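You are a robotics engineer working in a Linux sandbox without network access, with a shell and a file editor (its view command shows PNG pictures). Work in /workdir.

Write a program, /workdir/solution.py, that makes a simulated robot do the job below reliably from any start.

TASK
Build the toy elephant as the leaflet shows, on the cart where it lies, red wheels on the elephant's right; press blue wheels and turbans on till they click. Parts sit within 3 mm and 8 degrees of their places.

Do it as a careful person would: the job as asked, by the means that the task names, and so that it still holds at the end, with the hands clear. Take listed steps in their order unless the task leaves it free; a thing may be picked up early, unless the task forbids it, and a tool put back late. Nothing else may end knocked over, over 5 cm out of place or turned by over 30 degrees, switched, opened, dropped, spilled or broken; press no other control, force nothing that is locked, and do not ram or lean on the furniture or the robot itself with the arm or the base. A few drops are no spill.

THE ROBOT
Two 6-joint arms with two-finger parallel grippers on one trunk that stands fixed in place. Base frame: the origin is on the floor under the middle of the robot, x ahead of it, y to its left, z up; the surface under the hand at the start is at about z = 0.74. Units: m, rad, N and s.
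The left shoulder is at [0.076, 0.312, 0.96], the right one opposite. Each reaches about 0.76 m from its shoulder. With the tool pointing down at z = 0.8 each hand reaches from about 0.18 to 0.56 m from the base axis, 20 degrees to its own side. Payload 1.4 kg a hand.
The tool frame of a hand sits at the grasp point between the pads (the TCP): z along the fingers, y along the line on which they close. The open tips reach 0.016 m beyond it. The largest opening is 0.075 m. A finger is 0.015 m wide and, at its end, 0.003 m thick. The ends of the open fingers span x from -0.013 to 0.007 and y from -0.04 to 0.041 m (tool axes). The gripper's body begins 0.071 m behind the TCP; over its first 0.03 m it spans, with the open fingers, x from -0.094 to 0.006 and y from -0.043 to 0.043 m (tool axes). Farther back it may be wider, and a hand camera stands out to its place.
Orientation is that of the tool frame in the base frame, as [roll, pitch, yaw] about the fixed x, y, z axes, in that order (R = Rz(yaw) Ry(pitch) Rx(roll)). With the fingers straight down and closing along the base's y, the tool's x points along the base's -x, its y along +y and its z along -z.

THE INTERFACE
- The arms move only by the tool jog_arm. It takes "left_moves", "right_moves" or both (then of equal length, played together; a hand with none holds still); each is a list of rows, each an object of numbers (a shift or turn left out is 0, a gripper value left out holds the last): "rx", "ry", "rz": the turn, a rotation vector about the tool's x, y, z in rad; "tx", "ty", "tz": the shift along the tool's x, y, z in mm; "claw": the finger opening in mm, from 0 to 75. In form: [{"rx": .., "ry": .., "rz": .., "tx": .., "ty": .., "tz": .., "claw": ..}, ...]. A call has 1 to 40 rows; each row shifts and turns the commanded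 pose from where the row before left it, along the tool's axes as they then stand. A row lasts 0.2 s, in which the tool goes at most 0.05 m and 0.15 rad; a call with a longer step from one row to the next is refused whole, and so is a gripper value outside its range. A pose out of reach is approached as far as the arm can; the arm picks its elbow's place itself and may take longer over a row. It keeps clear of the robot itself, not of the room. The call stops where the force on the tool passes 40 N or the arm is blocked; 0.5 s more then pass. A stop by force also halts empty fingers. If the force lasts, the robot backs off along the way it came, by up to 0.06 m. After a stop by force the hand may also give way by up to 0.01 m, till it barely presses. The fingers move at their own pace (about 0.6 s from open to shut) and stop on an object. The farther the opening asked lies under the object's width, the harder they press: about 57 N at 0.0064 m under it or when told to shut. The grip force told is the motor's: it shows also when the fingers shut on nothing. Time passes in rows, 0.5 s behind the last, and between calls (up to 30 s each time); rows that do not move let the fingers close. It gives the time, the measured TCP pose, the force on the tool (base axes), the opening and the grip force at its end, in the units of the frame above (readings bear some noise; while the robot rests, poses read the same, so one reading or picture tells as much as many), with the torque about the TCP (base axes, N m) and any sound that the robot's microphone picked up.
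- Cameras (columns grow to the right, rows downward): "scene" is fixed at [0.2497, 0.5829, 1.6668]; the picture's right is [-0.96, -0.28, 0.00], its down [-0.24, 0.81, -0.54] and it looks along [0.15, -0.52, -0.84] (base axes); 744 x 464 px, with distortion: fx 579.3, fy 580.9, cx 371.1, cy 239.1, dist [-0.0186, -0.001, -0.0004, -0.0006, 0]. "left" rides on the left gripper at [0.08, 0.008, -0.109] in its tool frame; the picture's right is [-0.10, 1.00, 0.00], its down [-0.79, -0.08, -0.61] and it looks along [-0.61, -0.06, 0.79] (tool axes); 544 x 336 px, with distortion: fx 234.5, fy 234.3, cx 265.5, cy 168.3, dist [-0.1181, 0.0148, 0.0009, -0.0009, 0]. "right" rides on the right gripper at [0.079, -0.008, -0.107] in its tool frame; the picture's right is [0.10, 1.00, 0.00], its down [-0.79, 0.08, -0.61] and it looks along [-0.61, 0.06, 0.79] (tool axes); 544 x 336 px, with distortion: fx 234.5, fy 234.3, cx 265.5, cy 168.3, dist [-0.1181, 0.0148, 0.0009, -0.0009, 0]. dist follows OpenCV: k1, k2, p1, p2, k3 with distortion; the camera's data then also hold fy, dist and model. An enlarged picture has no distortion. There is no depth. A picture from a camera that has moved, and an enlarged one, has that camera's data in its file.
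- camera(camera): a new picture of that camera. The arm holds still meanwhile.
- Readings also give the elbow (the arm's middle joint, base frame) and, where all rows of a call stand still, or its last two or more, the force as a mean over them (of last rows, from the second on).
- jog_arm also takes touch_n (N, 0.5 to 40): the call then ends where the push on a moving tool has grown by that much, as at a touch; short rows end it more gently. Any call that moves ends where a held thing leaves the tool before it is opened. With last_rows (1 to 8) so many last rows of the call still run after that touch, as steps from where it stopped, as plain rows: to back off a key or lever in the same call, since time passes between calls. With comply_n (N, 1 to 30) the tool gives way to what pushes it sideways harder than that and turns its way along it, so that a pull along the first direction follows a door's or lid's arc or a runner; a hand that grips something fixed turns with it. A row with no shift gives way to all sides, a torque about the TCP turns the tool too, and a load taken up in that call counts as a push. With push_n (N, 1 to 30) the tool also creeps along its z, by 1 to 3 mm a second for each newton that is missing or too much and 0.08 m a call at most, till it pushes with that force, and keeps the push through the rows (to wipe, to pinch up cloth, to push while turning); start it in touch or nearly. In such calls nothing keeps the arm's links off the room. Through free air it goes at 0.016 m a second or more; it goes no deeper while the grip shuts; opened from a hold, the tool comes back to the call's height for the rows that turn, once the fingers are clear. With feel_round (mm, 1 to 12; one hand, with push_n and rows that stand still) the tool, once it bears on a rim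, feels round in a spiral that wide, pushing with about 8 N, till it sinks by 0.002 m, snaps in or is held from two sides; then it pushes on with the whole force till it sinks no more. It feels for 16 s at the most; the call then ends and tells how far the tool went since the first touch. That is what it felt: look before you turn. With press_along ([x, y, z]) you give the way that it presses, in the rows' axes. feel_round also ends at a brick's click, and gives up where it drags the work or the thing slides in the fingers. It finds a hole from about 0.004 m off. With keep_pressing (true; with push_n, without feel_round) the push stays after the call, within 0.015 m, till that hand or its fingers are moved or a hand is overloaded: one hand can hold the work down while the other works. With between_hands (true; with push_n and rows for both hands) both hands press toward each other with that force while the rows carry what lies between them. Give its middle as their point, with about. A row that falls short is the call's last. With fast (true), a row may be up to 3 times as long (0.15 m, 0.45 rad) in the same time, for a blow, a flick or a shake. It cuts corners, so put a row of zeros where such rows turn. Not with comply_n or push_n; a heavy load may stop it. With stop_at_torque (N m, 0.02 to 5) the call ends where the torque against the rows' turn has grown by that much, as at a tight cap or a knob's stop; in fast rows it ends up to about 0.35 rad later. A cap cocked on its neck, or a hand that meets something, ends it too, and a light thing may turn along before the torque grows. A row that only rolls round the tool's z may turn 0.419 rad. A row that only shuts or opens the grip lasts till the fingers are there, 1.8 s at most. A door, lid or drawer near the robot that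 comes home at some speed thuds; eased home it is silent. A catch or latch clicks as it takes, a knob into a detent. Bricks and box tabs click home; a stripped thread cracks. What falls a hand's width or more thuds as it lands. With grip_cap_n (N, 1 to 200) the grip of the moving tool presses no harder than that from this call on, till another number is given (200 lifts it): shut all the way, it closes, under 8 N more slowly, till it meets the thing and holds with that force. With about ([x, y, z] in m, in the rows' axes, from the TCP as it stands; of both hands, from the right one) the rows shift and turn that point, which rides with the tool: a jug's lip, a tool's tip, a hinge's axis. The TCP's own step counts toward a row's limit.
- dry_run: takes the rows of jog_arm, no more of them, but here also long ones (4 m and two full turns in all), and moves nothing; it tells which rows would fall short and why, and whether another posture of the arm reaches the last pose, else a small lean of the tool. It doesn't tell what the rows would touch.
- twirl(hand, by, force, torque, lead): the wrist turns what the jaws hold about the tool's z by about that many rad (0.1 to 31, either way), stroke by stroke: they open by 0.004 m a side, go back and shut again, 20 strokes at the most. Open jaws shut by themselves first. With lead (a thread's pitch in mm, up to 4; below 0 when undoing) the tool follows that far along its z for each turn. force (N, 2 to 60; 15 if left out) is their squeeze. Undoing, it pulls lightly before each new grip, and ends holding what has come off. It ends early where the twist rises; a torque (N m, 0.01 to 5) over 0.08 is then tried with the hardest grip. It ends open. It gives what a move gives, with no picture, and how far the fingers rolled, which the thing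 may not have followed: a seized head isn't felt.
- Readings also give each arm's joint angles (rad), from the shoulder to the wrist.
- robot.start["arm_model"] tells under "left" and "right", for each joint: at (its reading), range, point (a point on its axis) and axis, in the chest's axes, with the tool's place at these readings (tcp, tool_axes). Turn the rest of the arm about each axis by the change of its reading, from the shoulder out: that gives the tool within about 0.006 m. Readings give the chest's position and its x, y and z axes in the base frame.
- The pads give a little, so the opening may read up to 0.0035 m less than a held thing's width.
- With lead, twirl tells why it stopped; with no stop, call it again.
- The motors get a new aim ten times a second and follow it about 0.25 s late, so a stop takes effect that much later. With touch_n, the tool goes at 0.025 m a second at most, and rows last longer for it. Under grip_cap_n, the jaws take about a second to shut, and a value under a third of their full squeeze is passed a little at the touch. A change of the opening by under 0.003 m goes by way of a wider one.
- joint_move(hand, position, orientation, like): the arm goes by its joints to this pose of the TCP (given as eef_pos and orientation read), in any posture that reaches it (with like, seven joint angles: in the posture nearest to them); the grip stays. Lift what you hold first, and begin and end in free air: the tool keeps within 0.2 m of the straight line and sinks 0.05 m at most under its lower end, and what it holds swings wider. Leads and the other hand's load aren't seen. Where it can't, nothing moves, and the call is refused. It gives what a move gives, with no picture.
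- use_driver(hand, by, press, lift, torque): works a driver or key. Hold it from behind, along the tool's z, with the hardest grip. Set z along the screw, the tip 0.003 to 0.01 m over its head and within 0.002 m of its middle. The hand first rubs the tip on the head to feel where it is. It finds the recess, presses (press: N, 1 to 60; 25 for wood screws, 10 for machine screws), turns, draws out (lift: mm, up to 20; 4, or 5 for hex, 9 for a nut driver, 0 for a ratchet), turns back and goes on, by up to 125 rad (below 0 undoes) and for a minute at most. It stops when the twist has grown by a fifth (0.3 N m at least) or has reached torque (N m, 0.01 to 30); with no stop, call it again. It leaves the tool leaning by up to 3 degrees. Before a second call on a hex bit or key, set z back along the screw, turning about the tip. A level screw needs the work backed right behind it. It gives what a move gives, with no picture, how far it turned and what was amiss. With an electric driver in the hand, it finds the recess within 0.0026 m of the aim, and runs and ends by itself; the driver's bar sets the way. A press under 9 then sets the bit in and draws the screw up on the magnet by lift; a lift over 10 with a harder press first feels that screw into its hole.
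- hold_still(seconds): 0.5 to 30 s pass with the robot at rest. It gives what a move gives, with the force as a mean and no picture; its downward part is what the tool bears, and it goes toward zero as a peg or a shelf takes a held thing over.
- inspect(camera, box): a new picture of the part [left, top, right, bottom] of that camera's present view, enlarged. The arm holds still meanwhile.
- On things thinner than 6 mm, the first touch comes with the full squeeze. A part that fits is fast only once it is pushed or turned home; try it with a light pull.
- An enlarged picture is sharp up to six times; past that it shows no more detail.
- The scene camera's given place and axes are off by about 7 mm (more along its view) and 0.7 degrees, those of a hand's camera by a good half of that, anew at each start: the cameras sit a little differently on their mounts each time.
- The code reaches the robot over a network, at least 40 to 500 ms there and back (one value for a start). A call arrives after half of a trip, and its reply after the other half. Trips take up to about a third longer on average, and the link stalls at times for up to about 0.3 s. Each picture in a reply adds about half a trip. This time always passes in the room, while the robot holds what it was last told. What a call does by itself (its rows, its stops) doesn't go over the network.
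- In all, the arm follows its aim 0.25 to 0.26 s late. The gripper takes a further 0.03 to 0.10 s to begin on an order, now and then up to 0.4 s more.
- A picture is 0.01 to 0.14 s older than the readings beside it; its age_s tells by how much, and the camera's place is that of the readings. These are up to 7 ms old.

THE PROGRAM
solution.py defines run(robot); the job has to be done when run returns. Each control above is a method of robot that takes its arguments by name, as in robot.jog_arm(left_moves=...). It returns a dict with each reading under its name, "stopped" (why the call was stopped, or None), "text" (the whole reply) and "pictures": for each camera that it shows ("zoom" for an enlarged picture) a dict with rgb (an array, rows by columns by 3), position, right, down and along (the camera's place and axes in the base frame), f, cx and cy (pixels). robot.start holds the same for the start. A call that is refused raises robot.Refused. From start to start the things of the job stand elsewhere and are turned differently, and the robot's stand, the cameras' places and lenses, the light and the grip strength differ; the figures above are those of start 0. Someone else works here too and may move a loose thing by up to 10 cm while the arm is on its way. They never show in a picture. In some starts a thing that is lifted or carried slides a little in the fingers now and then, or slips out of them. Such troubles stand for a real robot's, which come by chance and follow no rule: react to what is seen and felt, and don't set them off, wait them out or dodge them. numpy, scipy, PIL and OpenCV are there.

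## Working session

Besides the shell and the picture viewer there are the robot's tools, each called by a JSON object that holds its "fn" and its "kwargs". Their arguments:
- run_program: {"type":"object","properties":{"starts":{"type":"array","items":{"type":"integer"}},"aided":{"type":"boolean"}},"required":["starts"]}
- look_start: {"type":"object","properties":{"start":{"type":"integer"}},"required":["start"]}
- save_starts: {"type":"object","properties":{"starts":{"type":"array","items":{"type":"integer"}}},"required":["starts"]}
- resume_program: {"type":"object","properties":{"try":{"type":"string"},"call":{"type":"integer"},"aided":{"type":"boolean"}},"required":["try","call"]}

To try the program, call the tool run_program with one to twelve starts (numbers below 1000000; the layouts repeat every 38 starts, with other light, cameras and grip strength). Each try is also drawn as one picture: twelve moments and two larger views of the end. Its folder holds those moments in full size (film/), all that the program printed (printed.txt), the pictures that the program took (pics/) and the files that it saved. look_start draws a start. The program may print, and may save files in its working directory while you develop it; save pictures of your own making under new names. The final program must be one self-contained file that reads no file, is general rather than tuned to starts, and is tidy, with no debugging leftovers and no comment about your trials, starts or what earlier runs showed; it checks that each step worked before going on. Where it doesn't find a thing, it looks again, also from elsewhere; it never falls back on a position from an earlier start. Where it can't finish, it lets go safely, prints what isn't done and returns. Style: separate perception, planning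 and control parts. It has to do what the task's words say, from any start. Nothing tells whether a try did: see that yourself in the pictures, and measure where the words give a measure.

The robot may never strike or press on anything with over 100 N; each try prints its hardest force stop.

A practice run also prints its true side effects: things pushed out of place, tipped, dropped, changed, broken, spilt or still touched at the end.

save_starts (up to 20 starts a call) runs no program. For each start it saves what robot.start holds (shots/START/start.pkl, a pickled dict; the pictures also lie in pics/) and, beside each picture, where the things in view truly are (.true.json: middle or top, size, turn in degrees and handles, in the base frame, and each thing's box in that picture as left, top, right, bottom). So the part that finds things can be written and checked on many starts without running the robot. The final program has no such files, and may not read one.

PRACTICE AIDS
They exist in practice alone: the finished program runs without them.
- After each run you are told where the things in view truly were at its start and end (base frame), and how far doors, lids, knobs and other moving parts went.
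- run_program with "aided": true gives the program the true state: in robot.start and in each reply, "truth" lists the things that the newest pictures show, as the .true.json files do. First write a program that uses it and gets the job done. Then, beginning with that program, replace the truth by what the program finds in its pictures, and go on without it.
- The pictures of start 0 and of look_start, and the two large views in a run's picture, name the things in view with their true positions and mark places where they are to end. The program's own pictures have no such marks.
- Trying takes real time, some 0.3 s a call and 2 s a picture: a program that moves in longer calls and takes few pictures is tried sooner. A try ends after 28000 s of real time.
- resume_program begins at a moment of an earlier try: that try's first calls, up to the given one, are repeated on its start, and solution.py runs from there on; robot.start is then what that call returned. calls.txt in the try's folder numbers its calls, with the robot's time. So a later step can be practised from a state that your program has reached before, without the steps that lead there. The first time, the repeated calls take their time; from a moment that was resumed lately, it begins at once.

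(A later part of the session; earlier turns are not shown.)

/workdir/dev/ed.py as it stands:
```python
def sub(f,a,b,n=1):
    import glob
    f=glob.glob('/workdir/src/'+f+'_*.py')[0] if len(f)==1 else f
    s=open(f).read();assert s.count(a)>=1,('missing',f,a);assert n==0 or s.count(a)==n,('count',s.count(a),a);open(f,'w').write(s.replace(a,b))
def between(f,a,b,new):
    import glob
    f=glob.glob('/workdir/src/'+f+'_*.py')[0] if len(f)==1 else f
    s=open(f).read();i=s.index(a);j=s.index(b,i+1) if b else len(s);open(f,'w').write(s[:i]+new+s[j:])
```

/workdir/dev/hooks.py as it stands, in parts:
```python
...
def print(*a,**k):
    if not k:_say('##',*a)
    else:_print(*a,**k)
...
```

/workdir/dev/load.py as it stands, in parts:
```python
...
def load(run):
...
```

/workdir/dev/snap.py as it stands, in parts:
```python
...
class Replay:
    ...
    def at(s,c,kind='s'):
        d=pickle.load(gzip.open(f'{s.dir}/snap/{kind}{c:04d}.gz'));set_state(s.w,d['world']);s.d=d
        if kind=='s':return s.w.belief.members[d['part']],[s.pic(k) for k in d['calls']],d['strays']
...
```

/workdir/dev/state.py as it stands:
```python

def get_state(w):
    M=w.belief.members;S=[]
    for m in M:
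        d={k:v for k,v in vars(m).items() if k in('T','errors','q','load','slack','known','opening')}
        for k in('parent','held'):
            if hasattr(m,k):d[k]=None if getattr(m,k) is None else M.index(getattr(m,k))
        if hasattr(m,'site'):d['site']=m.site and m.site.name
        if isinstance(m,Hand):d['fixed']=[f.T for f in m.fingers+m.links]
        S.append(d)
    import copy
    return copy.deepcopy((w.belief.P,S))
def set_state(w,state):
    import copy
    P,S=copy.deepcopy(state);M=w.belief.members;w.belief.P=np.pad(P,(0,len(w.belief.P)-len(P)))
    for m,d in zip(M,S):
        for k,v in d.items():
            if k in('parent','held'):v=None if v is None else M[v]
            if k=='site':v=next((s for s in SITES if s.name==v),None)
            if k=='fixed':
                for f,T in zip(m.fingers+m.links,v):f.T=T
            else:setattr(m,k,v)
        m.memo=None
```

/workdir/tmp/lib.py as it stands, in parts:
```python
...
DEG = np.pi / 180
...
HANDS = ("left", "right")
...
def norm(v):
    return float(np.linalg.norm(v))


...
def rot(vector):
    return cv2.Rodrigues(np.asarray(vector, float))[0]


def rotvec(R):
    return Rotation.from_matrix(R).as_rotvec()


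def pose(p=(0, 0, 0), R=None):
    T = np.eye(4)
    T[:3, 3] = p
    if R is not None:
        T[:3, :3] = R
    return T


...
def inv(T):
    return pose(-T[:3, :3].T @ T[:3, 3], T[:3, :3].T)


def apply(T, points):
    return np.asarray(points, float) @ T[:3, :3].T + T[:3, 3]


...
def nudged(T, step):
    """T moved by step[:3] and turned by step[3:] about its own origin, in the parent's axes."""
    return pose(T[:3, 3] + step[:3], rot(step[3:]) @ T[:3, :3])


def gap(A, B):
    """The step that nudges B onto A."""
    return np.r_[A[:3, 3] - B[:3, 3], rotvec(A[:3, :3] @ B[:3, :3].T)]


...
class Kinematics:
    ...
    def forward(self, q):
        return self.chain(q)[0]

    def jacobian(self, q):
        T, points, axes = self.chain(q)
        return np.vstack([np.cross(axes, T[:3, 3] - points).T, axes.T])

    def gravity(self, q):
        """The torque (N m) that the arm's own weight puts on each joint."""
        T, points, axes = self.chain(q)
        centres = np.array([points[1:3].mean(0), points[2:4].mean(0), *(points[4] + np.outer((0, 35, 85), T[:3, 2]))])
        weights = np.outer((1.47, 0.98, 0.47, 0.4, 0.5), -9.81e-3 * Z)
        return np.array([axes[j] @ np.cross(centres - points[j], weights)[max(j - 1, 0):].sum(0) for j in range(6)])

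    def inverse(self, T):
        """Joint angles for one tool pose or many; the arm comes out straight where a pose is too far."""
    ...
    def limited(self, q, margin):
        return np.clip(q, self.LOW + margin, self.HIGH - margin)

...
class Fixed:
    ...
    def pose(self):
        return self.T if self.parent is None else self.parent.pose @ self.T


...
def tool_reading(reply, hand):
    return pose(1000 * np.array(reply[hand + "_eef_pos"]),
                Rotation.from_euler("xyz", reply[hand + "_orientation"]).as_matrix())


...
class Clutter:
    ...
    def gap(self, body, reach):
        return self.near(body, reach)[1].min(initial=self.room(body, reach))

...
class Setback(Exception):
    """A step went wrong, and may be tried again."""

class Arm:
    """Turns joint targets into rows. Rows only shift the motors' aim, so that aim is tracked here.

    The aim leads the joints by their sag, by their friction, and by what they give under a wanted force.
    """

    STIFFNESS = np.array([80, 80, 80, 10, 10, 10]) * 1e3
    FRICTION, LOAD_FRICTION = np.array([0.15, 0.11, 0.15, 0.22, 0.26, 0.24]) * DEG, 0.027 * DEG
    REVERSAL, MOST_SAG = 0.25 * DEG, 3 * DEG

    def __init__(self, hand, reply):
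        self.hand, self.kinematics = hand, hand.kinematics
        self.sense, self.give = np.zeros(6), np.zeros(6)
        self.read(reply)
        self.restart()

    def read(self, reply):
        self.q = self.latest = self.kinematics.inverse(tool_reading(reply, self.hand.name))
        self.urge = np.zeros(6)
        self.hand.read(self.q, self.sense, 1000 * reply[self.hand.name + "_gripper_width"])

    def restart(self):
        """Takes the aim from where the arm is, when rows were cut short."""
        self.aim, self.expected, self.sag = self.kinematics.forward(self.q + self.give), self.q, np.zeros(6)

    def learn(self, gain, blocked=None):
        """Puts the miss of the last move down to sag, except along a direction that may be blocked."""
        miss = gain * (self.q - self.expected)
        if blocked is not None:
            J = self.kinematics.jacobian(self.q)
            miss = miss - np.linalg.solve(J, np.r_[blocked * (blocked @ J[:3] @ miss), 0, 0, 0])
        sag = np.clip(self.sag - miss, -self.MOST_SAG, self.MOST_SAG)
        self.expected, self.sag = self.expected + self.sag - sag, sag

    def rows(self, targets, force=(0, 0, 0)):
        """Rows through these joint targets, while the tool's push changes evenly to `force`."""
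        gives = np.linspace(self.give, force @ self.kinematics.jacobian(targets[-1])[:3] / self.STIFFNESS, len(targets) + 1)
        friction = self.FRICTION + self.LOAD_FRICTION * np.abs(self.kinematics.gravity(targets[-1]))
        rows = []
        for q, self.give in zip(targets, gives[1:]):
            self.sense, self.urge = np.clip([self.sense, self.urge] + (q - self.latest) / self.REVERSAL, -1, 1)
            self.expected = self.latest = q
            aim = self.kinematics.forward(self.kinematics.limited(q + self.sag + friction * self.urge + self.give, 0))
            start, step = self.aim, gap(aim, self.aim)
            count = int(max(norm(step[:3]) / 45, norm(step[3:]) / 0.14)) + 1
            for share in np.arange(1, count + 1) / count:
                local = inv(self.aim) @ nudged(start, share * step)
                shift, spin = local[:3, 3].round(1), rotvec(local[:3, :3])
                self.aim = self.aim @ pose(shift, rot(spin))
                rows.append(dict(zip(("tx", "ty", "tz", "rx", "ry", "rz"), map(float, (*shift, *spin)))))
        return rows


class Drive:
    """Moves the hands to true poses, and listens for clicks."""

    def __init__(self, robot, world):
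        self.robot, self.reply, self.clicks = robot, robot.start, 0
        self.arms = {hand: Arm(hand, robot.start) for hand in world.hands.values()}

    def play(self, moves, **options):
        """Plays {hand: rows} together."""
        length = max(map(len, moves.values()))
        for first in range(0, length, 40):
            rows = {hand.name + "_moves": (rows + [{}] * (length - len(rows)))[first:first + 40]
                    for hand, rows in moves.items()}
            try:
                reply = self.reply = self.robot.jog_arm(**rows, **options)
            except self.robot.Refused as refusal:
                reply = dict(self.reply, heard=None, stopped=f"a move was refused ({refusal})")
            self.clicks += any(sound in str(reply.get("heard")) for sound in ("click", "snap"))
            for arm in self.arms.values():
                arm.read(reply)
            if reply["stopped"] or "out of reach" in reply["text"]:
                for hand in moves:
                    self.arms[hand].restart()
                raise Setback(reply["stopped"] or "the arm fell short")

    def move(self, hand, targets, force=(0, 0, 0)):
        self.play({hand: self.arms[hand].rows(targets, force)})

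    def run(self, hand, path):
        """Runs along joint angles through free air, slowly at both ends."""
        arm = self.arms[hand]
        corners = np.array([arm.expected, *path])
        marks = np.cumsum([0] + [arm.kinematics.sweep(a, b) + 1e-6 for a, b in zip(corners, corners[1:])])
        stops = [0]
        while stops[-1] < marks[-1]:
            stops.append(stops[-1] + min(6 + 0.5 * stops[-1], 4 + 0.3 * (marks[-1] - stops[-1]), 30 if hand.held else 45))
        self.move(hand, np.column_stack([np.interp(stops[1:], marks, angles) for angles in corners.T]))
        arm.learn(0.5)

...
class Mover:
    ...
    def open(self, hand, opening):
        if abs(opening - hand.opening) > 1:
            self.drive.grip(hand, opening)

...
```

```bash
cd /workdir && sed -n 1,94p src/a_geometry.py; cat dev/hooks.py dev/build.py dev/ed.py dev/tr.sh
```

```text
"""Builds the toy elephant on its cart with two arms.

Perception lays the edges of the kit's known shapes on the pictures and keeps one belief about the cameras, the
arms' errors and the parts. Planning picks grips, regrasps and paths that are in reach and clear. Control moves
the soft arms by that belief, and the builder checks each step of the leaflet before it takes the next.
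"""
from collections import Counter
from contextlib import suppress
from functools import cache, cached_property
from itertools import product

import cv2
import numpy as np
from scipy.sparse.csgraph import dijkstra
from scipy.spatial import ConvexHull, cKDTree
from scipy.spatial.transform import Rotation

# ======================================================================
# Geometry and kinematics (lengths in mm, angles in rad)
# ======================================================================

X, Y, Z = np.eye(3)
DEG = np.pi / 180
TABLE = 740.0
HANDS = ("left", "right")
SIDE = {"left": 1.0, "right": -1.0}


def unit(v):
    v = np.asarray(v, float)
    return v / np.maximum(np.linalg.norm(v, axis=-1, keepdims=True), 1e-12)


def norm(v):
    return float(np.linalg.norm(v))


def wrap(angle):
    return (angle + np.pi) % (2 * np.pi) - np.pi


def rot(vector):
    return cv2.Rodrigues(np.asarray(vector, float))[0]


def rotvec(R):
    return Rotation.from_matrix(R).as_rotvec()


def pose(p=(0, 0, 0), R=None):
    T = np.eye(4)
    T[:3, 3] = p
    if R is not None:
        T[:3, :3] = R
    return T


def turn(vector, about=(0, 0, 0)):
    R = rot(vector)
    return pose(about - R @ np.asarray(about, float), R)


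def inv(T):
    return pose(-T[:3, :3].T @ T[:3, 3], T[:3, :3].T)


def apply(T, points):
    return np.asarray(points, float) @ T[:3, :3].T + T[:3, 3]


def shifted(T, shift):
    return pose(shift) @ T


def nudged(T, step):
    """T moved by step[:3] and turned by step[3:] about its own origin, in the parent's axes."""
    return pose(T[:3, 3] + step[:3], rot(step[3:]) @ T[:3, :3])


def gap(A, B):
    """The step that nudges B onto A."""
    return np.r_[A[:3, 3] - B[:3, 3], rotvec(A[:3, :3] @ B[:3, :3].T)]


def tool_axes(along, camera_side):
    """Tool orientation with the fingers pointing `along` and the camera toward `camera_side`."""
    z = unit(along)
    x = unit(camera_side - z * (z @ camera_side))
    return np.column_stack([x, np.cross(z, x), z])


def pointing(along):
    """Some orientation whose z axis lies along this direction."""
    return tool_axes(along, X if abs(unit(along)[0]) < 0.9 else Z)

import time as _time, traceback as _tb, functools as _ft
np.set_printoptions(precision=1, suppress=True, linewidth=200)
class _G: depth=0; calls=0; t=0; truth=[]; n=0; b=None; t0=_time.time(); pics=True; last=None
_G.out=open('trace.txt','w')
def _say(*a): print(f'[{_G.calls}]'+' '*_G.depth,*a,flush=True,file=_G.out)
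_print=print
def print(*a,**k):
    if not k:_say('##',*a)
    else:_print(*a,**k)
def _name(a):
    if isinstance(a,Part): return a.kind.name
    if isinstance(a,(Hand,Site,Camera)): return a.name
    if isinstance(a,Stance): return f'<{a.hand.name} c{a.cost:.1f} z{a.tool[:3,2].round(2).tolist()} x{a.tool[:3,0]} at{a.tool[:3,3]} o{a.opening:.0f}{" askew"*int(a.askew)}>'
    if isinstance(a,Transfer): return f'<{a.part.kind.name} {a.cost:.1f} to {a.place.site.name if a.place.site else a.place.T[:3,3]}>'
    if isinstance(a,(bool,np.bool_,int,float,type(None))): return f'{a:.1f}' if isinstance(a,float) else str(a)
    return '.'
def _trace(cls,name,after=None,before=True):
    f=getattr(cls,name)
    def g(self,*a,**k):
        if before:_say(name,*map(_name,a))
        _G.depth+=1
        try:r=f(self,*a,**k)
        finally:_G.depth-=1
        if after:
            s=after(self,r,*a)
            if s is not None:_say(f' {name} ->',s)
        return r
    setattr(cls,name,g)
_TN={'axle':'axle','wheel':'blue wheel','elephant':'wooden elephant'}
def _err(p):
    c=[np.array(t['centre'])*1e3 for t in _G.truth if 'centre' in t and t['name'].endswith(_TN.get(p.kind.name,p.kind.name))]
    return min((p.centre-x for x in c),key=norm) if c else ''
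def _sheet(tag,w,pictures):
    if not _G.pics or not pictures:return
    views=w.belief.predict(pictures,w.present(),w.things()+[f for h in w.hands.values() for f in (h,*h.fingers)],np.zeros(len(w.belief.P)));ims=[]
    for pic in pictures:
        im=np.clip(pic.rgb,0,255).astype(np.uint8).copy()
        for f,o,J in views:
            if o.picture is pic:
                o.search(3);o.evidence(np.zeros(6),0)
                for u,k in zip(o.pixels,o.weights):cv2.circle(im,tuple(int(v) for v in np.round(u*16)),14,(0,255,0) if k>.5 else (255,0,255),-1,cv2.LINE_AA,4)
        ims.append(cv2.resize(im,(im.shape[1]*380//im.shape[0],380),interpolation=cv2.INTER_AREA))
    _G.n+=1;cv2.imwrite(f'v{_G.calls:04d}_{tag}.jpg',np.hstack(ims)[...,::-1],[1,88])
_fit=World.fit
def _fit2(self,*a,**k):
    _G.last=_fit(self,*a,**k);_G.fits.append(_G.last);del _G.fits[:-3];return _G.last
_G.fits=[];World.fit=_fit2
def _followed(w,r,p,pics,strays):
    _sheet(p.kind.name,w,pics)
    d=np.sqrt(np.abs(np.diag(w.belief.doubt(p,w.bench))))
    return f"{p.kind.name} {r} "+' / '.join(' '.join(f'{o.picture.mount.name[0]}{o.support:.2f}x{len(o.points)}' for o in f.outlines(p)) for f in _G.fits[-len(strays):])+f' err{_err(p)} sd{d[:3].round(2).tolist()}'+(f' inhand{p.T[:3,3]}{p.T[:3,2].round(3).tolist()} w{p.parent.opening:.1f}' if isinstance(p.parent,Hand) else '')
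def _observed(w,r,pics):
    _sheet('obs',w,pics);return f'{pics[0].mount.name} {r.support(*w.things()):.2f}x{r.count(*w.things())} cart{_err(w.cart)}'
def _state(i,r,*a):
    m=i.miss();return f'{_name(r)} {a[0]:.1f} d={i.distance():.1f} lat{m-i.way*(m@i.way)} F{np.array(_G.reply[i.hand.name+"_contact_force"])}'
_follow=World.follow
def _follow2(w,p,pics,strays,**k):
    if pics:_dump(f's{_G.calls:04d}',dict(world=get_state(w),part=w.belief.members.index(p),calls=[q.call for q in pics],strays=strays,truth=_G.truth))
    return _follow(w,p,pics,strays,**k)
World.follow=_follow2
_pinit=Picture.__init__
def _pinit2(s,*a):_pinit(s,*a);s.call=_G.calls
Picture.__init__=_pinit2
def _dump(n,d):
    import gzip,os
    os.makedirs('snap',exist_ok=True);_pk.dump(d,gzip.open(f'snap/{n}.gz','wb',1))
_advance=Builder.advance
def _advance2(b,site):
    _dump(f'a{_G.calls:04d}',dict(world=get_state(b.world),arms={h.name:{k:v for k,v in vars(a).items() if isinstance(v,np.ndarray)} for h,a in b.drive.arms.items()}))
    _say('ADVANCE',site.name,f't={_G.reply["t"]:.0f} real={_time.time()-_G.t0:.0f} cpu={_time.process_time():.0f}');return _advance(b,site)
Builder.advance=_advance2
_trace(World,'follow',_followed,False);_trace(World,'observe',_observed,False)
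_trace(World,'find',lambda w,r,p,pic,*a:f'{p.kind.name} {r} {pic.mount.name} {_err(p) if r else ""} {p.centre if r else ""} up{p.pose[2,2]:.2f}',False)
_trace(World,'align',lambda w,r,fr,pic:f'{r} {pic.mount.name} {pic.mount.T[:3,3]} leaflet {w.leaflet.T[:3,3]}',False)
_trace(Planner,'next_carry',lambda s,r,*a:_name(r))
_trace(Planner,'path',lambda s,r,*a:None if r else 'NO PATH',False)
_trace(Lookout,'view',lambda s,r,h,p,*a:f'{h.name} {r} {h.camera.pose[:3,3]-p}',False)
for _n in ('take','bring','set_down','insert','back'):_trace(Fitter,_n)
for _n in ('settle','feed','stir','lean'):_trace(Insertion,_n,_state,False)
def _sits(b,r,site):
    if p:=b.world.part_at(site):
        m=gap(p.pose,p.kind.nearest(b.world.goal(site),p.pose));return f'{site.name} {b.misfit(site):.2f} {m[:3]} {m[3:]/DEG}'
    return 'LOST'
_trace(Builder,'inspect',_sits,False);_trace(Fitter,'put_back')
class _Spy(Logged):
    def _w(s,n,kw,r):
        Logged._w(s,n,kw,r);_G.calls+=n!='start'
        if r.get('truth') and (n in('camera','inspect')):_G.truth=r['truth']+[t for t in _G.truth if t['name'] not in {u['name'] for u in r['truth']}]
        if 't' in r:_G.reply=r
        for l in r['text'].split('\n'):
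            if not l.startswith(('left_','right_','t:','chest','truth','taken','left joints','right joints')) and 'of its own' not in l:_say('!!',l[:300])
_run=run
def run(robot):
    try:_run(_Spy(robot))
    except Exception:_say('EXC',_tb.format_exc()[-500:])
    _print(*[l for l in open('trace.txt') if '##' in l or 'EXC' in l][-6:],end='',sep='');_say('END robot time',_G.reply['t'],'cpu',round(_time.process_time()))
import glob,os,sys
W='/workdir/'
def source(upto='z'):
    return ''.join(open(f).read() for f in sorted(glob.glob(W+'src/[a-z]_*.py')) if os.path.basename(f)[0]<=upto)
if __name__=='__main__':
    s=source()
    if 'final' not in sys.argv:
        s+='\n'+open(W+'dev/log.py').read()+open(W+'dev/state.py').read()+open(W+'dev/hooks.py').read()
        for f in sys.argv[1:]:s+='\n'+(open(f).read() if os.path.exists(f) else f)+'\n'
    open(W+'solution.py','w').write(s);compile(s,'solution.py','exec')
def sub(f,a,b,n=1):
    import glob
    f=glob.glob('/workdir/src/'+f+'_*.py')[0] if len(f)==1 else f
    s=open(f).read();assert s.count(a)>=1,('missing',f,a);assert n==0 or s.count(a)==n,('count',s.count(a),a);open(f,'w').write(s.replace(a,b))
def between(f,a,b,new):
    import glob
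    f=glob.glob('/workdir/src/'+f+'_*.py')[0] if len(f)==1 else f
    s=open(f).read();i=s.index(a);j=s.index(b,i+1) if b else len(s);open(f,'w').write(s[:i]+new+s[j:])
#!/bin/bash
# tr.sh RUN from to [width]
awk -v a=$2 -v b=$3 '/^\[/{n=substr($1,2)+0; if(n>=a&&n<=b)print}' /workdir/runs/$1/trace.txt | sed -E "s/ +/ /g; s/\[ /[/g" | cut -c1-${4:-200}
```

```bash
cd /workdir && cat src/c_shapes.py; cat dev/snap.py dev/t31.py
```

```text
# ======================================================================
# The kit: shapes of the parts and of the holders screwed to the table
# ======================================================================

def holder_shapes():
    """The cradle and the three racks, measured from the middle of the cradle's foot."""
    cradle = [block(0, 0, 134.1, 59.4, 0, 39, "brown")]
    for side in (-1, 1):
        cradle += [block(0, 34.2 * side, 59.6, 11.5, 0, 48.4, "brown"),
                   block(0, 49.8 * side, 59.6, 20, 0, 5.3, "brown")]
    axle_rack = [block(-75, 200.1, 139.8, 111.8, 0, 11.5, "brown",
                       [oblong(x, 238, 42.6, 15.1) for x in (-115, -35)])]
    for x in (-115, -35):
        fork = [(-11.9, 12), (11.9, 12), (11.9, 29.8), (5.8, 29.8), (5.8, 22), (-5.8, 22), (-5.8, 29.8), (-11.9, 29.8)]
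        axle_rack.append(cutout([np.add(fork, (x, 0))], 178.1, 188, "brown"))
    wheel_rack = [block(-75.1, -150, 139.8, 39.8, 0, 11.5, "brown",
                        [oblong(x, -150, 42.6, 15.1) for x in (-115, -35)])]
    ear_rack = [block(100.1, -215.2, 35.8, 149.8, 0, 15.4, "brown",
                      [oblong(100, -187, 8.4, 80), circle(100, -270.4, 5.1)])]
    return cradle, axle_rack, wheel_rack, ear_rack


def cart_shape():
    pockets = [oblong(33.2 * end, 0, 27.8, 29.7) for end in (-1, 1)]
    holes = [circle(113.1 * end, 0, 10.2) for end in (-1, 1)]
    shape = [block(0, 0, 256, 59.8, *layer) for layer in
             ((39, 43.1, "pine"), (43.1, 47.4, "pine", holes), (47.4, 53.1, "pine", holes + pockets))]
    for x in (-80.1, 80.1):
        shape.append(cutout([oblong(x, 30.2, 25.5, 22), circle(x, 27.8, 6.6, 16)], -29.9, 29.9, "pine"))
        shape.append(cutout([circle(x, 27.8, 6.8, 16)], -28.8, 28.8, "pine"))
        shape.append(cutout([circle(x, 27.8, 5.7, 16)], -28.9, 28.9, "black"))
    return shape


def wheel_shape(paint, hub):
    face = [(11.9, 6.5, "yellow"), (16, 6.5, paint), (22.1, 6.5), (23.7, 4.9)]
    back = [(23.7, 4.9), (22.1, 6.5), (16, 6.5, "yellow"), (11.9, 6.5, paint), (hub, 6.5), (hub, -6.5)]
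    return Lathe([(hub, -6.5, paint)] + [(r, -z, *rest) for r, z, *rest in face] + back)


def axle_shape():
    return [wheel_shape("red", 5.2),
            Lathe([(0, -6.5, "beech"), (5.2, -6.5), (5.2, 68.7), (3.5, 70.7), (3.5, 81), (2.6, 82.5), (0, 82.5)])]


def figure_shape(paint, peg):
    body = [(0, 0, paint), (8, 0), (8.8, 1), (8.8, 14.6, "yellow"), (8.8, 17.8, paint), (8.8, 20.8),
            (7.4, 25.5), (5.1, 28.5)]
    head = [(7.9 * np.cos(a), 35.7 + 7.9 * np.sin(a), "beech") for a in np.arange(-54, 91, 18) * DEG]
    if peg:
        head = head[:-2] + [(3.2, 43.3), (3.2, 46.5), (2.3, 47.4), (0, 47.4)]
    return [Lathe(body + head)]


def turban_shape():
    return [Lathe([(0, 5, "orange"), (3.2, 5), (3.2, 0), (8.6, 0), (10.4, 2.5), (10.4, 4.8, "white"),
                   (10.4, 7.4, "orange"), (10.4, 10.4), (8, 13.5), (4, 15.6), (0, 16)])]


def parasol_shape():
    return [Lathe([(0, 0, "beech"), (3, 0), (4, 1), (4, 70)]),
            Lathe([(0, 70, "yellow"), (27.9, 70), (27.9, 74.1, "orange"), (19.8, 82.1), (17, 83.5),
                   (7, 88), (7, 100), (4.5, 102.7), (0, 102.7)])]


def elephant_shape():
    """Its origin lies on the ground between the feet; the trunk points along +x."""
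    side = [(-45.7, 0), (-20.4, 0), (-20.4, 24), (-17.1, 29.5), (-12, 31.4), (12, 31.4), (17.1, 29.5), (20.4, 24), (20.4, 0),
            (45.7, 0), (45.7, 43), (49, 45.9), (64, 47.9), (70, 52.7), (72.5, 50), (72.2, 30), (74.6, 24),
            (81, 18.5), (87, 18), (94.2, 24), (95.5, 28), (90.5, 29.2), (86.5, 27.2), (84.3, 31),
            (84, 38), (93.3, 77), (91, 83), (84.4, 94), (81, 98.9), (74, 101.5), (54.1, 101.5),
            (54.1, 77.3), (46.1, 77.3), (46.1, 101.5), (38.3, 99.6), (32.4, 87.4), (-37, 87.4), (-42.5, 85.5),
            (-49.9, 74), (-53.7, 67), (-45.7, 34)]
    peg = np.vstack([np.c_[oblong(-4, 0, width, width), np.full(4, z)]
                     for width, z in ((9.1, 87), (9.1, 100.4), (6.8, 101.9))])
    tusk = [(62.3, 62.1), (66.2, 54.6), (80, 51.7), (89.8, 57.5), (77.9, 57.6)]
    return [cutout([side], -13.9, 13.9, "grey"), Hull(peg, "beech"), cutout([tusk], -14.1, 14.1, "white"),
            cutout([circle(74.1, 81.8, 4.3, 12)], -14.1, 14.1, "white"),
            cutout([circle(74.1, 81.8, 2.1, 12)], -14.2, 14.2, "black")]


def ears_shape():
    half = [(14.9, 26.4), (14.9, 8.8), (21, 0), (31, 0), (38.5, 7), (42.3, 17), (45, 30), (46, 40),
            (42.9, 47.5), (36, 51.6), (29, 54.1), (21, 51.9), (10, 49.2), (4, 49.5)]
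    return [cutout([half + [(-x, z) for x, z in half[::-1]]], -3.4, 3.4, "pink")]


def saddle_shape():
    half = [(14.7, 34.4), (14.7, 0), (19.5, 0), (19.5, 34.4)]
    walls = [Prism([np.multiply(half, (side, 1))], -26.9, 26.9, "red", pose(R=np.column_stack([Y, Z, X])))
             for side in (-1, 1)]
    return [block(0, 0, 53.8, 39, 34.4, 39.2, "red", [oblong(0, 0, 9.8, 9.8)])] + walls


def seat_shape():
    holes = [circle(-22.5, 0, 9.4), circle(22.5, 0, 9.4), circle(0, 0, 4.3, 16)]
    return [block(0, 0, 69.6, 33.7, 0, 8, "yellow", [oblong(0, 0, 10.4, 10.4)]),
            block(0, 0, 69.6, 33.7, 8, 9.7, "yellow"), block(0, 0, 69.6, 33.7, 9.7, 21.4, "yellow", holes)]


def finger_shape(side):
    """One finger in the tool's axes, its pad on the plane y = 0: the tip, the root and the slide."""
    tip = [(5, 0, 16), (5.8, 1.9, 16), (-6.3, 0, 16), (-6.3, 1.9, 16), (6.5, 0, 14), (6.4, 2.5, 14)]
    neck = [(6, 0.7, -10), (6.5, 6.4, -10), (-28.5, 0.5, -10), (-29, 6.5, -10)]
    root = [(6.5, 3.6, -50), (7.4, 21.7, -50), (-69, 3.8, -50), (-69, 23.6, -50)]
    slide = box_corners((-94, 2, -67), (5, 23, -50))
    return [Hull(np.multiply(points, (1, side, 1)), padding=padding)
            for points, padding in ((tip + neck, 0), (neck + root, 0), (slide, 3))]


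def hand_shape(side):
    """The palm, the motors behind it and the camera on its rod, in the tool's axes."""
    camera = apply(pose((80, 8 * side, -109), ry(-37.5 * DEG)), box_corners((-16, -16, -27), (16, 16, -1)))
    return [*PALM, rod((-44, 0, -90), (-44, 0, -198), 33), Hull(camera, padding=4), rod((-30, 0, -110), (88, 8 * side, -122), 9)]


PALM = [Hull(box_corners((-94, -43, -92), (6, 43, -64)), padding=3)]
HAND_EXTREMES = np.array([(5.5, 0, 16), (-6.3, 0, 16), (105, 0, -118), (93, 0, -100),
                          *product((-94, 5), (-25, 25), [-50]), *product((-94, 5), (-43, 43), [-64]), (-44, 0, -200)])
FINGERS = {side: finger_shape(side) for side in (-1, 1)}
LINKS = [[rod(60 * Z, 294 * Z, 41, "white")],
         [rod(-30 * Z, 282 * Z, 41, "white"), Hull(box_corners((-54, -30, -30), (54, 68, 110)), padding=4)],
         [rod(-30 * Z, 104 * Z, 41), rod((0, 0, 68), (0, 102, 68), 38)]]
TRUNK = [Hull(box_corners((-90, -450, 790), (168, 450, 858))), rod((-40, 0, 850), (-40, 0, 1600), 55),
         *(rod((60, 300 * side, 850), (60, 300 * side, 1005), 74) for side in (-1, 1))]
LEAFLET = Hull(box_corners((0, -210, 0), (2, 210, 297)) @ ry(30 * DEG).T + 11 * Z, "paper")
LEAFLET_STAND = Hull(np.vstack([LEAFLET.corners, box_corners((-6, -210, 0), (190, 210, 1))]), padding=4)
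NEIGHBOURS = [Hull(box_corners(*box)) for box in (
    ((-115, -470, 0), (-55, -408, 22)), ((-190, -800, 0), (300, -445, 66)), ((-190, 445, 0), (300, 800, 50)))]
NEIGHBOURS += [Hull(LEAFLET_STAND.corners + (195, 700 * side, 0)) for side in (-1, 1)]
WORK_AREA = np.array([(-240, -440), (340, 430)])
SPARE_AREA = np.array([(-212, -400), (252, 402)])


class Kind:
    """What is known of one sort of part.

    turns: how many turns about its z leave it looking the same (ROUND for a turned part).
    rests: the directions that point down when it lies on the table, the usual one first.
    pinches: (point, closing axis, width, cost) for each way that the fingers may close on it.
    """

    def __init__(self, name, shape, paints, turns, rests, pinches):
        self.name, self.shape, self.pinches = name, shape, pinches
        self.paints = [PAINT[paint] for paint in paints.split()]
        self.round = turns == ROUND
        self.symmetries = np.array([pose(R=rz(2 * np.pi * i / turns)) for i in range(turns)])
        self.points = surface_points(shape, 3)
        self.hulls = [Hull(solid.corners) for solid in shape]
        self.centre = (self.points.min(0) + self.points.max(0)) / 2
        if self.round:
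            self.centre[:2] = 0
        self.radius = np.linalg.norm(self.points - self.centre, axis=1).max()
        self.rests = [self.resting(unit(down)) for down in rests]

    def nearest(self, T, other):
        """Of the poses that look the same as T, the one nearest to another."""
        R = T[:3, :3].T @ other[:3, :3]
        angle, period = np.arctan2(R[1, 0] - R[0, 1], R[0, 0] + R[1, 1]), 2 * np.pi / len(self.symmetries)
        return T @ pose(R=rz(angle if self.round else period * np.round(angle / period)))

    def rest_like(self, T):
        """The way of resting that is nearest to this pose."""
        return max(self.rests, key=lambda rest: ((T @ self.symmetries)[:, 2, :3] @ rest[0][2, :3]).max())

    def resting(self, down):
        """Its pose on the table with its centre over the origin, and the angle after which that pose repeats."""
        R = np.eye(3) if down[2] < -0.999 else pointing(-down).T
        period = 2 * np.pi / (len(self.symmetries) if abs(down[2]) > 0.999 else 1)
        return pose(np.r_[-(R @ self.centre)[:2], -(self.points @ R[2]).min()], R), period


ROUND = 24
FIGURE_PINCHES = [(18 * Z, X, 17.6, 0), (9 * Z, X, 17.6, 0.3)]
CART = Kind("cart", cart_shape(), "pine", 2, [], [])
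AXLE = Kind("axle", axle_shape(), "red", ROUND, [(0.966, 0, 0.26), -Z],
            [(16 * X, Z, 13, 0), (-3 * Z, X, 47.4, 2.5), (25 * Z, X, 10.4, 1)])
WHEEL = Kind("wheel", [wheel_shape("blue", 3.8)], "blue", ROUND, [-Z, X],
             [(z * Z, X, 47.4, cost) for z, cost in ((0, 0), (2.5, 0.1), (4.9, 0.3))])
ELEPHANT = Kind("elephant", elephant_shape(), "grey", 1, [-Z, Y, -Y],
                [((15, 0, 68), Y, 27.8, 0), ((-20, 0, 68), Y, 27.8, 1), ((65, 0, 78), Y, 27.8, 1),
                 ((-4, 0, 95), X, 9.1, 2), ((33, 0, 10), X, 25.3, 2)])
EARS = Kind("ears", ears_shape(), "pink", 2, [Y],
            [((0, 0, 40), Y, 6.8, 0), ((28, 0, 40), Y, 6.8, 0), ((36, 0, 34), Y, 6.8, 0.2),
             ((30, 0, 17), X, 27.5, 1), ((28, 0, 27), Z, 54, 1)])
SADDLE = Kind("saddle", saddle_shape(), "red", 2, [-Z, Z, Y, X],
              [(30 * Z, Y, 39, 0), (36 * Z, X, 53.8, 0.8), (12 * Z, Y, 39, 1), ((0, 17, 20), X, 53.8, 1)])
SEAT = Kind("seat", seat_shape(), "yellow", 2, [-Z, Z, Y, X],
            [(13 * Z, Y, 33.7, 0), ((20, 0, 13), Y, 33.7, 0.8), (11 * Z, Z, 21.4, 1), (13 * Z, X, 69.6, 2)])
RIDER = Kind("rider", figure_shape("blue", True), "blue", ROUND, [-Z, X], FIGURE_PINCHES)
GUARD = Kind("guard", figure_shape("green", False), "green", ROUND, [-Z, X], FIGURE_PINCHES)
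TURBAN = Kind("turban", turban_shape(), "orange", ROUND, [-Z, X, Z], [(7 * Z, X, 20.8, 0), (8.5 * Z, X, 20.8, 0.4)])
PARASOL = Kind("parasol", parasol_shape(), "orange yellow", ROUND, [(0.777, 0, 0.629), (0.945, 0, -0.327)],
               [(26 * Z, X, 8, 0), (48 * Z, X, 8, 0), (72 * Z, X, 55.8, 0.5), (95 * Z, X, 14, 0.3)])
LOOSE_KINDS = (PARASOL, ELEPHANT, SADDLE, SEAT, RIDER, RIDER, GUARD, GUARD, TURBAN, TURBAN)

ACROSS = rx(np.pi / 2)
RACKED = [(AXLE, pose((x, 238, 27.6), ACROSS)) for x in (-115, -35)]
RACKED += [(WHEEL, pose((x, -150, 27.6), ACROSS)) for x in (-115, -35)]
RACKED += [(EARS, pose((100, -187, 4), rz(np.pi / 2)))]


class Site:
    """A place in the toy: a part of this kind belongs at the pose T on the part at the site `base`.

    It goes in along `way`, by `depth` from where its point `lead` could first touch (both in its own axes).
    `play` is how far (mm, degrees) it can shift there, and `clicks` says that it has to be pressed home.
    It is let go `short` of its place where a finger would be caught.
    """

    def __init__(self, name, kind, base, T, depth, play, way=-Z, lead=0, clicks=False, short=0):
        self.name, self.kind, self.base, self.T, self.short = name, kind, base, T, short
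        self.depth, self.play, self.way, self.lead, self.clicks = depth, play, way, lead * Z, clicks


def leaflet_steps():
    """The sites in the leaflet's order. The elephant faces the robot, which puts the red wheels on its right."""
    ends = (("front", -1), ("rear", 1))
    axles = [Site(f"{end} axle", AXLE, None, pose((80.1 * s, 37, 27.6), ACROSS), 75.5, ((0.6, 1, 0.6), 0.5), Z, 82.5,
                  short=13) for end, s in ends]
    wheels = [Site(f"{end} blue wheel", WHEEL, axle, pose(76.3 * Z), 12.7, (0.3, 1), lead=-6.5, clicks=True)
              for (end, _), axle in zip(ends, axles)]
    elephant = Site("elephant", ELEPHANT, None, pose(47.9 * Z, rz(np.pi)), 5.7, (0.7, 0.6))
    ears = Site("ears", EARS, elephant, pose((50.1, 0, 52.1), rz(np.pi / 2)), 49.5, (0.6, 1.5), lead=26.4)
    saddle = Site("saddle", SADDLE, elephant, pose((-4, 0, 54.4)), 34.5, (0.4, 1), lead=15)
    seat = Site("seat", SEAT, elephant, pose((-4, 0, 94.2)), 8.5, (0.4, 2))
    riders = [Site(f"{end} rider", RIDER, seat, pose((-22.5 * s, 0, 9.9)), 12, (0.4, 0.7)) for end, s in ends[::-1]]
    turbans = [Site(f"{end} turban", TURBAN, rider, pose(42 * Z), 6, (0.3, 2), clicks=True)
               for (end, _), rider in zip(ends[::-1], riders)]
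    parasol = Site("parasol", PARASOL, seat, pose(9.9 * Z), 12, (0.3, 2))
    guards = [Site(f"{end} guard", GUARD, None, pose((113.1 * s, 0, 43.2)), 10.2, (0.6, 0.7)) for end, s in ends[::-1]]
    return [*axles, *wheels, elephant, ears, saddle, seat, *riders, *turbans, parasol, *guards]


SITES = leaflet_steps()
from off import *
import gzip
exec(open('/workdir/dev/state.py').read())
class Replay:
    def __init__(s,run):
        s.dir='/workdir/runs/'+run;L,P=load(run);s.P={p['call']:p for p in P};s.L=L
        s.start=dict(L[0][2]);s.start['pictures']={k:dict(v,rgb=cv2.imread(f'{s.dir}/pics/000_{k}.png')[...,::-1]) for k,v in s.start['pictures'].items()}
        s.w=World(s);s.calls=sorted(int(f[-7:-3]) for f in glob.glob(s.dir+'/snap/s*'))
    def pic(s,c):
        p=s.P[c];return Picture(dict(p,rgb=rgb(p)),s.w.scene if p['camera']=='scene' else s.w.hands[p['camera']].camera)
    def at(s,c,kind='s'):
        d=pickle.load(gzip.open(f'{s.dir}/snap/{kind}{c:04d}.gz'));set_state(s.w,d['world']);s.d=d
        if kind=='s':return s.w.belief.members[d['part']],[s.pic(k) for k in d['calls']],d['strays']
def sheet(w,pics,part=None,sc=1,raw=False):
    views=w.belief.predict(pics,w.present(),[part] if part else w.things(),np.zeros(len(w.belief.P)))
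    for f,o,J in views:o.search(3);o.evidence(np.zeros(6),0)
    return [im for p in pics for im in ([overlay(p,[],sc)] if raw else [])+[overlay(p,views,sc)]]
def grid(ims,cols,h=336,w=544):
    ims=[cv2.resize(i,(w,h),interpolation=cv2.INTER_AREA) for i in ims]
    while len(ims)%cols:ims.append(0*ims[0])
    save('/workdir/tmp/v.png',np.vstack([np.hstack(ims[i:i+cols]) for i in range(0,len(ims),cols)]))
def pose_at(r,c):
    """belief of the last snapshot before c, arms as read at c"""
    r.at(max(k for k in r.calls if k<=c));w=r.w
    rep=next(r.L[j][2] for j in range(c,0,-1) if 'left_eef_pos' in r.L[j][2])
    for h in w.hands.values():h.read(h.kinematics.inverse(tool_reading(rep,h.name)),np.zeros(6),1e3*rep[h.name+'_gripper_width'])
    return w
from snap import *
LF=pickle.load(open('leaflets.pkl','rb'));ims=[]
for a in sys.argv[1:]:
    run,c=a.split(':');r=Replay(run);pass
    p,pics,st=r.at(int(c));r.w.follow(p,pics,st[:1]);ims+=sheet(r.w,pics[:1],None,2,False)
grid(ims,3,372,600)
```

```bash
cd /workdir && cat dev/t34.py; echo ----; cat dev/t39.py; echo ----; cat dev/load.py; echo ----; cat dev/off.py | head -30; df -h /workdir | tail -1; du -sh runs
```

```text
from snap import *
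import sys
r=Replay(sys.argv[1]);name=sys.argv[2]
np.set_printoptions(precision=1,suppress=True,linewidth=200)
h=r.w.hands[name];T=tool_reading(r.L[0][2],name)
for c,(n,kw,rep) in enumerate(r.L):
    if name+'_moves' not in kw:continue
    for row in kw[name+'_moves']:
        T=T@pose([row.get(k,0) for k in('tx','ty','tz')],rot(np.radians(np.degrees([row.get(k,0) for k in("rx","ry","rz")]).round(2))))
    R=tool_reading(rep,name)
    if int(sys.argv[3])<=c<=int(sys.argv[4]) and (c<210 or c>610 or c%40==0 or len(sys.argv)>5):
        g=gap(R,T);print(c,g[:3],np.degrees(g[3:]),np.degrees(h.kinematics.inverse(R)-h.kinematics.inverse(T)),np.degrees(h.kinematics.inverse(T)))
----
from snap import *
np.set_printoptions(precision=1,suppress=True,linewidth=200)
import re,os
# for each run: least distance of the read arm from the trunk pieces, at call ends
for run in sorted(os.listdir('/workdir/runs')):
    L,P=load(run);r=Replay(run)
    for name,h in r.w.hands.items():
        h.linkage.errors[:]=0;res=[]
        for c,(n,kw,rep) in enumerate(L):
            if name+'_moves' not in kw:continue
            T=tool_reading(rep,name);short=re.findall(r"row \d+: (the arm would meet[^)]*)",rep['text'])
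            if abs(T[1,3])>400 and not short:continue
            b=h.body(T,rep[name+'_gripper_width']*1e3)
            D=np.array([[z.distance(body_points([x])).min() for z in TRUNK] for k,x in enumerate(b) if k!=3])
            res.append((D.min(),c,np.unravel_index(D.argmin(),D.shape),short,T))
            if short:print(run,name,c,'SHORT',short[0],'\n',D,T[:3,3])
        res.sort(key=lambda x:x[0])
        print(run,name,[(round(a),c,tuple(map(int,k))) for a,c,k,s,T in res[:1]])
----
import pickle,glob,os,numpy as np,cv2
def load(run):
    d=run if os.path.isdir(run) else '/workdir/runs/'+run
    L=[];f=open(d+'/log.pkl','rb')
    while True:
        try:L.append(pickle.load(f))
        except Exception:break
    files=sorted([p for p in glob.glob(d+'/pics/*.png') if not os.path.basename(p).startswith('000_')],key=lambda p:int(os.path.basename(p).split('_')[0]))
    P=[];last=L[0][2];i=0
    for c,(n,kw,r) in enumerate(L):
        if 't' in r:last=r
        if n in('camera','inspect'):
            p=dict(list(r['pictures'].values())[0]);p.update(file=files[i] if i<len(files) else None,camera=kw['camera'],zoom=n=='inspect',read=last,call=c,truth=r.get('truth'));i+=1;P.append(p)
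    return L,P
def rgb(p):return cv2.imread(p['file'])[...,::-1].copy()
----
import os;os.environ['OPENBLAS_NUM_THREADS']='1'
import sys,json,pickle,time,glob;sys.path[:0]=['/workdir/dev']
from load import *
import build
open('/workdir/tmp/lib.py','w').write(build.source())
exec(compile(build.source(),'/workdir/tmp/lib.py','exec'),globals())
from mont import mont
np.set_printoptions(precision=2,suppress=True,linewidth=200)
KINDS={k.name:k for k in (CART,AXLE,WHEEL,ELEPHANT,EARS,SADDLE,SEAT,RIDER,GUARD,TURBAN,PARASOL)}
def save(f,im):cv2.imwrite(f,im[...,::-1])
def truths(n):
    T={}
    for f in glob.glob(f'/workdir/shots/{n}/pics/*.true.json'):
        for t in json.load(open(f))['things']:
            if 'centre' in t:T[t['name'],tuple(t['centre'])]=t
    return list(T.values())
def overlay(pic,views,sc=1):
    im=cv2.resize(np.clip(pic.rgb,0,255).astype(np.uint8),None,fx=sc,fy=sc,interpolation=cv2.INTER_CUBIC)
    for f,o,J in views:
        if o.picture is not pic:continue
        w=getattr(o,'weights',np.zeros(len(o.pixels)))
        for u,k in zip(o.pixels,w):
            cv2.circle(im,tuple(int(v) for v in np.round(((u+.5)*sc-.5)*16)),14,(0,255,0) if k>.5 else (255,0,255),-1,cv2.LINE_AA,4)
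    return im
class Still:
    """fake robot: start pictures only; zooms are resampled crops"""
    def __init__(s,n):s.start=pickle.load(open(f'/workdir/shots/{n}/start.pkl','rb'));s.n=0
    def camera(s,camera):return s.start
    def inspect(s,camera,box):
        s.n+=1;p=s.start['pictures'][camera];k=min(2.5,p['rgb'].shape[1]/(box[2]-box[0]))
/dev/vda        252G  6.4G   75G   8% /
4.4G	runs
```

```bash
cd /workdir/dev && cat > t42.py <<'EOF'
from snap import *
from collections import defaultdict
D=defaultdict(list)
for run in sorted(os.listdir('/workdir/runs')):
    r=Replay(run);aims={n:tool_reading(r.L[0][2],n) for n in HANDS};rec={}
    for c,(n,kw,rep) in enumerate(r.L):
        if rep.get('stopped') or 'out of reach' in rep.get('text',''):break
        for name in HANDS:
            for row in kw.get(name+'_moves',()):
                aims[name]=aims[name]@pose([row.get(k,0) for k in('tx','ty','tz')],rot(np.radians(np.degrees([row.get(k,0) for k in("rx","ry","rz")]).round(2))))
        if 'left_eef_pos' in rep:last=rep
        rec[c]=dict(aims),last
    for c in r.calls:
        if c not in rec:break
        r.at(c,'s') if 0 else set_state(r.w,pickle.load(gzip.open(f'{r.dir}/snap/s{c:04d}.gz'))['world'])
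        for p in r.w.parts:
            if isinstance(p.parent,Hand):
                h=p.parent;k=h.kinematics;q=k.inverse(tool_reading(rec[c][1],h.name));a=k.inverse(rec[c][0][h.name])
                lever=p.centre-h.pose[:3,3]
                D[p.kind.name].append((a-q,np.r_[Z,np.cross(lever,Z)]@k.jacobian(q)/Arm.STIFFNESS))
for n,v in D.items():
    y=np.concatenate([a for a,b in v]);x=np.concatenate([b for a,b in v]);w=x@y/(x@x)
    print(n,len(v),round(w,3),np.degrees((y-w*x).std()).round(2),'se',((y-w*x).std()/np.sqrt(x@x)).round(3))
EOF
time python t42.py
```

```text
axle 126 0.206 0.3 se 0.056
saddle 69 0.452 0.31 se 0.09
rider 146 0.332 0.3 se 0.042
wheel 177 0.17 0.29 se 0.031
parasol 96 0.351 0.35 se 0.044
elephant 84 1.631 0.34 se 0.071
ears 72 0.409 0.44 se 0.08
seat 66 0.439 0.31 se 0.09
turban 125 0.317 0.34 se 0.05
guard 208 -0.002 0.51 se 0.05
real	0m14.195s
user	0m11.603s
sys	0m0.887s
```

```bash
cd /workdir && cp -r src tmp/src_023 && grep -n "c_shapes" dev/*.py | head
cat > tmp/e.py <<'EOF'
from ed import *
# ---- shapes
sub('c','1005), 74)','1005), 88)')
sub('c','''    pinches: (point, closing axis, width, cost) for each way that the fingers may close on it.
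    """

    def __init__(self, name, shape, paints, turns, rests, pinches):
        self.name, self.shape, self.pinches = name, shape, pinches
''','''    pinches: (point, closing axis, width, cost) for each way that the fingers may close on it.
    weight: in N, where it is enough to bend an arm.
    """

    def __init__(self, name, shape, paints, turns, rests, pinches, weight=0.0):
        self.name, self.shape, self.pinches, self.weight = name, shape, pinches, weight
''')
sub('c','((33, 0, 10), X, 25.3, 2)])','((33, 0, 10), X, 25.3, 2)], weight=1.5)')
# ---- control
between('h','class Arm:','class Drive:','''class Arm:
    """Turns joint targets into rows. Rows only shift the motors' aim, so that aim is tracked here.

    The aim leads the joints by their friction and by what they give under a load, and the tool by a learnt offset.
    """

    STIFFNESS = np.array([80, 80, 80, 10, 10, 10]) * 1e3
    FRICTION, LOAD_FRICTION = np.array([0.15, 0.11, 0.15, 0.22, 0.26, 0.24]) * DEG, 0.027 * DEG
    REVERSAL, MOST_OFFSET = 0.25 * DEG, np.repeat([15, 3 * DEG], 3)

    def __init__(self, hand, reply):
        self.hand, self.kinematics = hand, hand.kinematics
        self.sense, self.give = np.zeros(6), np.zeros(6)
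        self.read(reply)
        self.restart()

    def read(self, reply):
        self.q = self.latest = self.kinematics.inverse(tool_reading(reply, self.hand.name))
        self.urge = np.zeros(6)
        self.hand.read(self.q, self.sense, 1000 * reply[self.hand.name + "_gripper_width"])

    def restart(self):
        """Takes the aim from where the arm is, when rows were cut short."""
        self.aim, self.expected = self.kinematics.forward(self.q + self.give), self.q
        self.offset, self.lessons = np.zeros(6), 0

    def learn(self, gain, blocked=(0, 0, 0)):
        """Adds a share of the last move's miss to the offset, except along a direction that may be blocked."""
        self.lessons += 1
        miss = gap(self.kinematics.forward(self.expected), self.kinematics.forward(self.q))
        miss[:3] -= np.multiply(blocked, miss[:3] @ blocked)
        self.offset = np.clip(self.offset + max(gain, 0.8 / self.lessons) * miss, -self.MOST_OFFSET, self.MOST_OFFSET)

    def give_under(self, q, force):
        """How far the joints give when the tool bears the held part and pushes with this force."""
        wrench, part = np.r_[force, 0.0, 0.0, 0.0], self.hand.held
        if part:
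            lever = self.kinematics.forward(q)[:3, :3] @ apply(part.T, part.kind.centre)
            wrench += part.kind.weight * np.r_[Z, np.cross(lever, Z)]
        return wrench @ self.kinematics.jacobian(q) / self.STIFFNESS

    def rows(self, targets, force=(0, 0, 0)):
        """Rows through these joint targets, while the tool's push changes evenly to `force`.

        The robot rounds each row to 0.1 mm and 0.01 degrees.
        """
        targets = self.kinematics.limited(np.array(targets), 0.005)
        gives = np.linspace(self.give, self.give_under(targets[-1], force), len(targets) + 1)
        friction = self.FRICTION + self.LOAD_FRICTION * np.abs(self.kinematics.gravity(targets[-1]))
        rows = []
        for q, self.give in zip(targets, gives[1:]):
            self.sense, self.urge = np.clip([self.sense, self.urge] + (q - self.latest) / self.REVERSAL, -1, 1)
            self.expected = self.latest = q
            aim = self.kinematics.forward(self.kinematics.limited(q + friction * self.urge + self.give, 0.002))
            start, step = self.aim, gap(nudged(aim, self.offset), self.aim)
            count = int(max(norm(step[:3]) / 45, norm(step[3:]) / 0.14)) + 1
            for share in np.arange(1, count + 1) / count:
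                local = inv(self.aim) @ nudged(start, share * step)
                shift, spin = local[:3, 3].round(1), (rotvec(local[:3, :3]) / DEG).round(2) * DEG
                self.aim = self.aim @ pose(shift, rot(spin))
                rows.append(dict(zip(("tx", "ty", "tz", "rx", "ry", "rz"), map(float, (*shift, *spin)))))
        return rows


''')
sub('h','''            if reply["stopped"] or "out of reach" in reply["text"]:
                for hand in moves:
                    self.arms[hand].restart()
                raise Setback(reply["stopped"] or "the arm fell short")
''','''            if reply["stopped"] or "out of reach" in reply["text"]:
                for hand in self.arms if reply["stopped"] else moves:
                    if hand in moves and "left the tool" in str(reply["stopped"]):
                        self.arms[hand].give = np.zeros(6)
                    self.arms[hand].restart()
                raise Setback(reply["stopped"] or "the arm fell short")
''')
sub('h','arm.learn(0.5)','arm.learn(0.15)')
EOF
PYTHONPATH=dev python tmp/e.py; grep -h '!!' runs/*/trace.txt | sed -E 's/^\[[0-9]+\] *//; s/[0-9.-]+/N/g' | cut -c1-220 | sort | uniq -c | sort -rn | head -20
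```

```text
    105 !! stops so far: N, the hardest at N N
     74 !! heard: snap
      3 !! stopped in row N (left hand): the held thing left the tool; the commanded pose is now the measured one
      2 !! left hand out of reach, approached as far as the arm can: row N (row N: the arm would meet the robot's body; short by N m and N rad)
      1 !! stopped in row N (left hand): the force on the tool passed its limit at N N (the readings are from after the stop); the commanded pose is now the measured one
      1 !! heard: thud, thud, thud, thud
      1 !! heard: thud, thud, thud
      1 !! heard: thud, thud
      1 !! heard: thud
```

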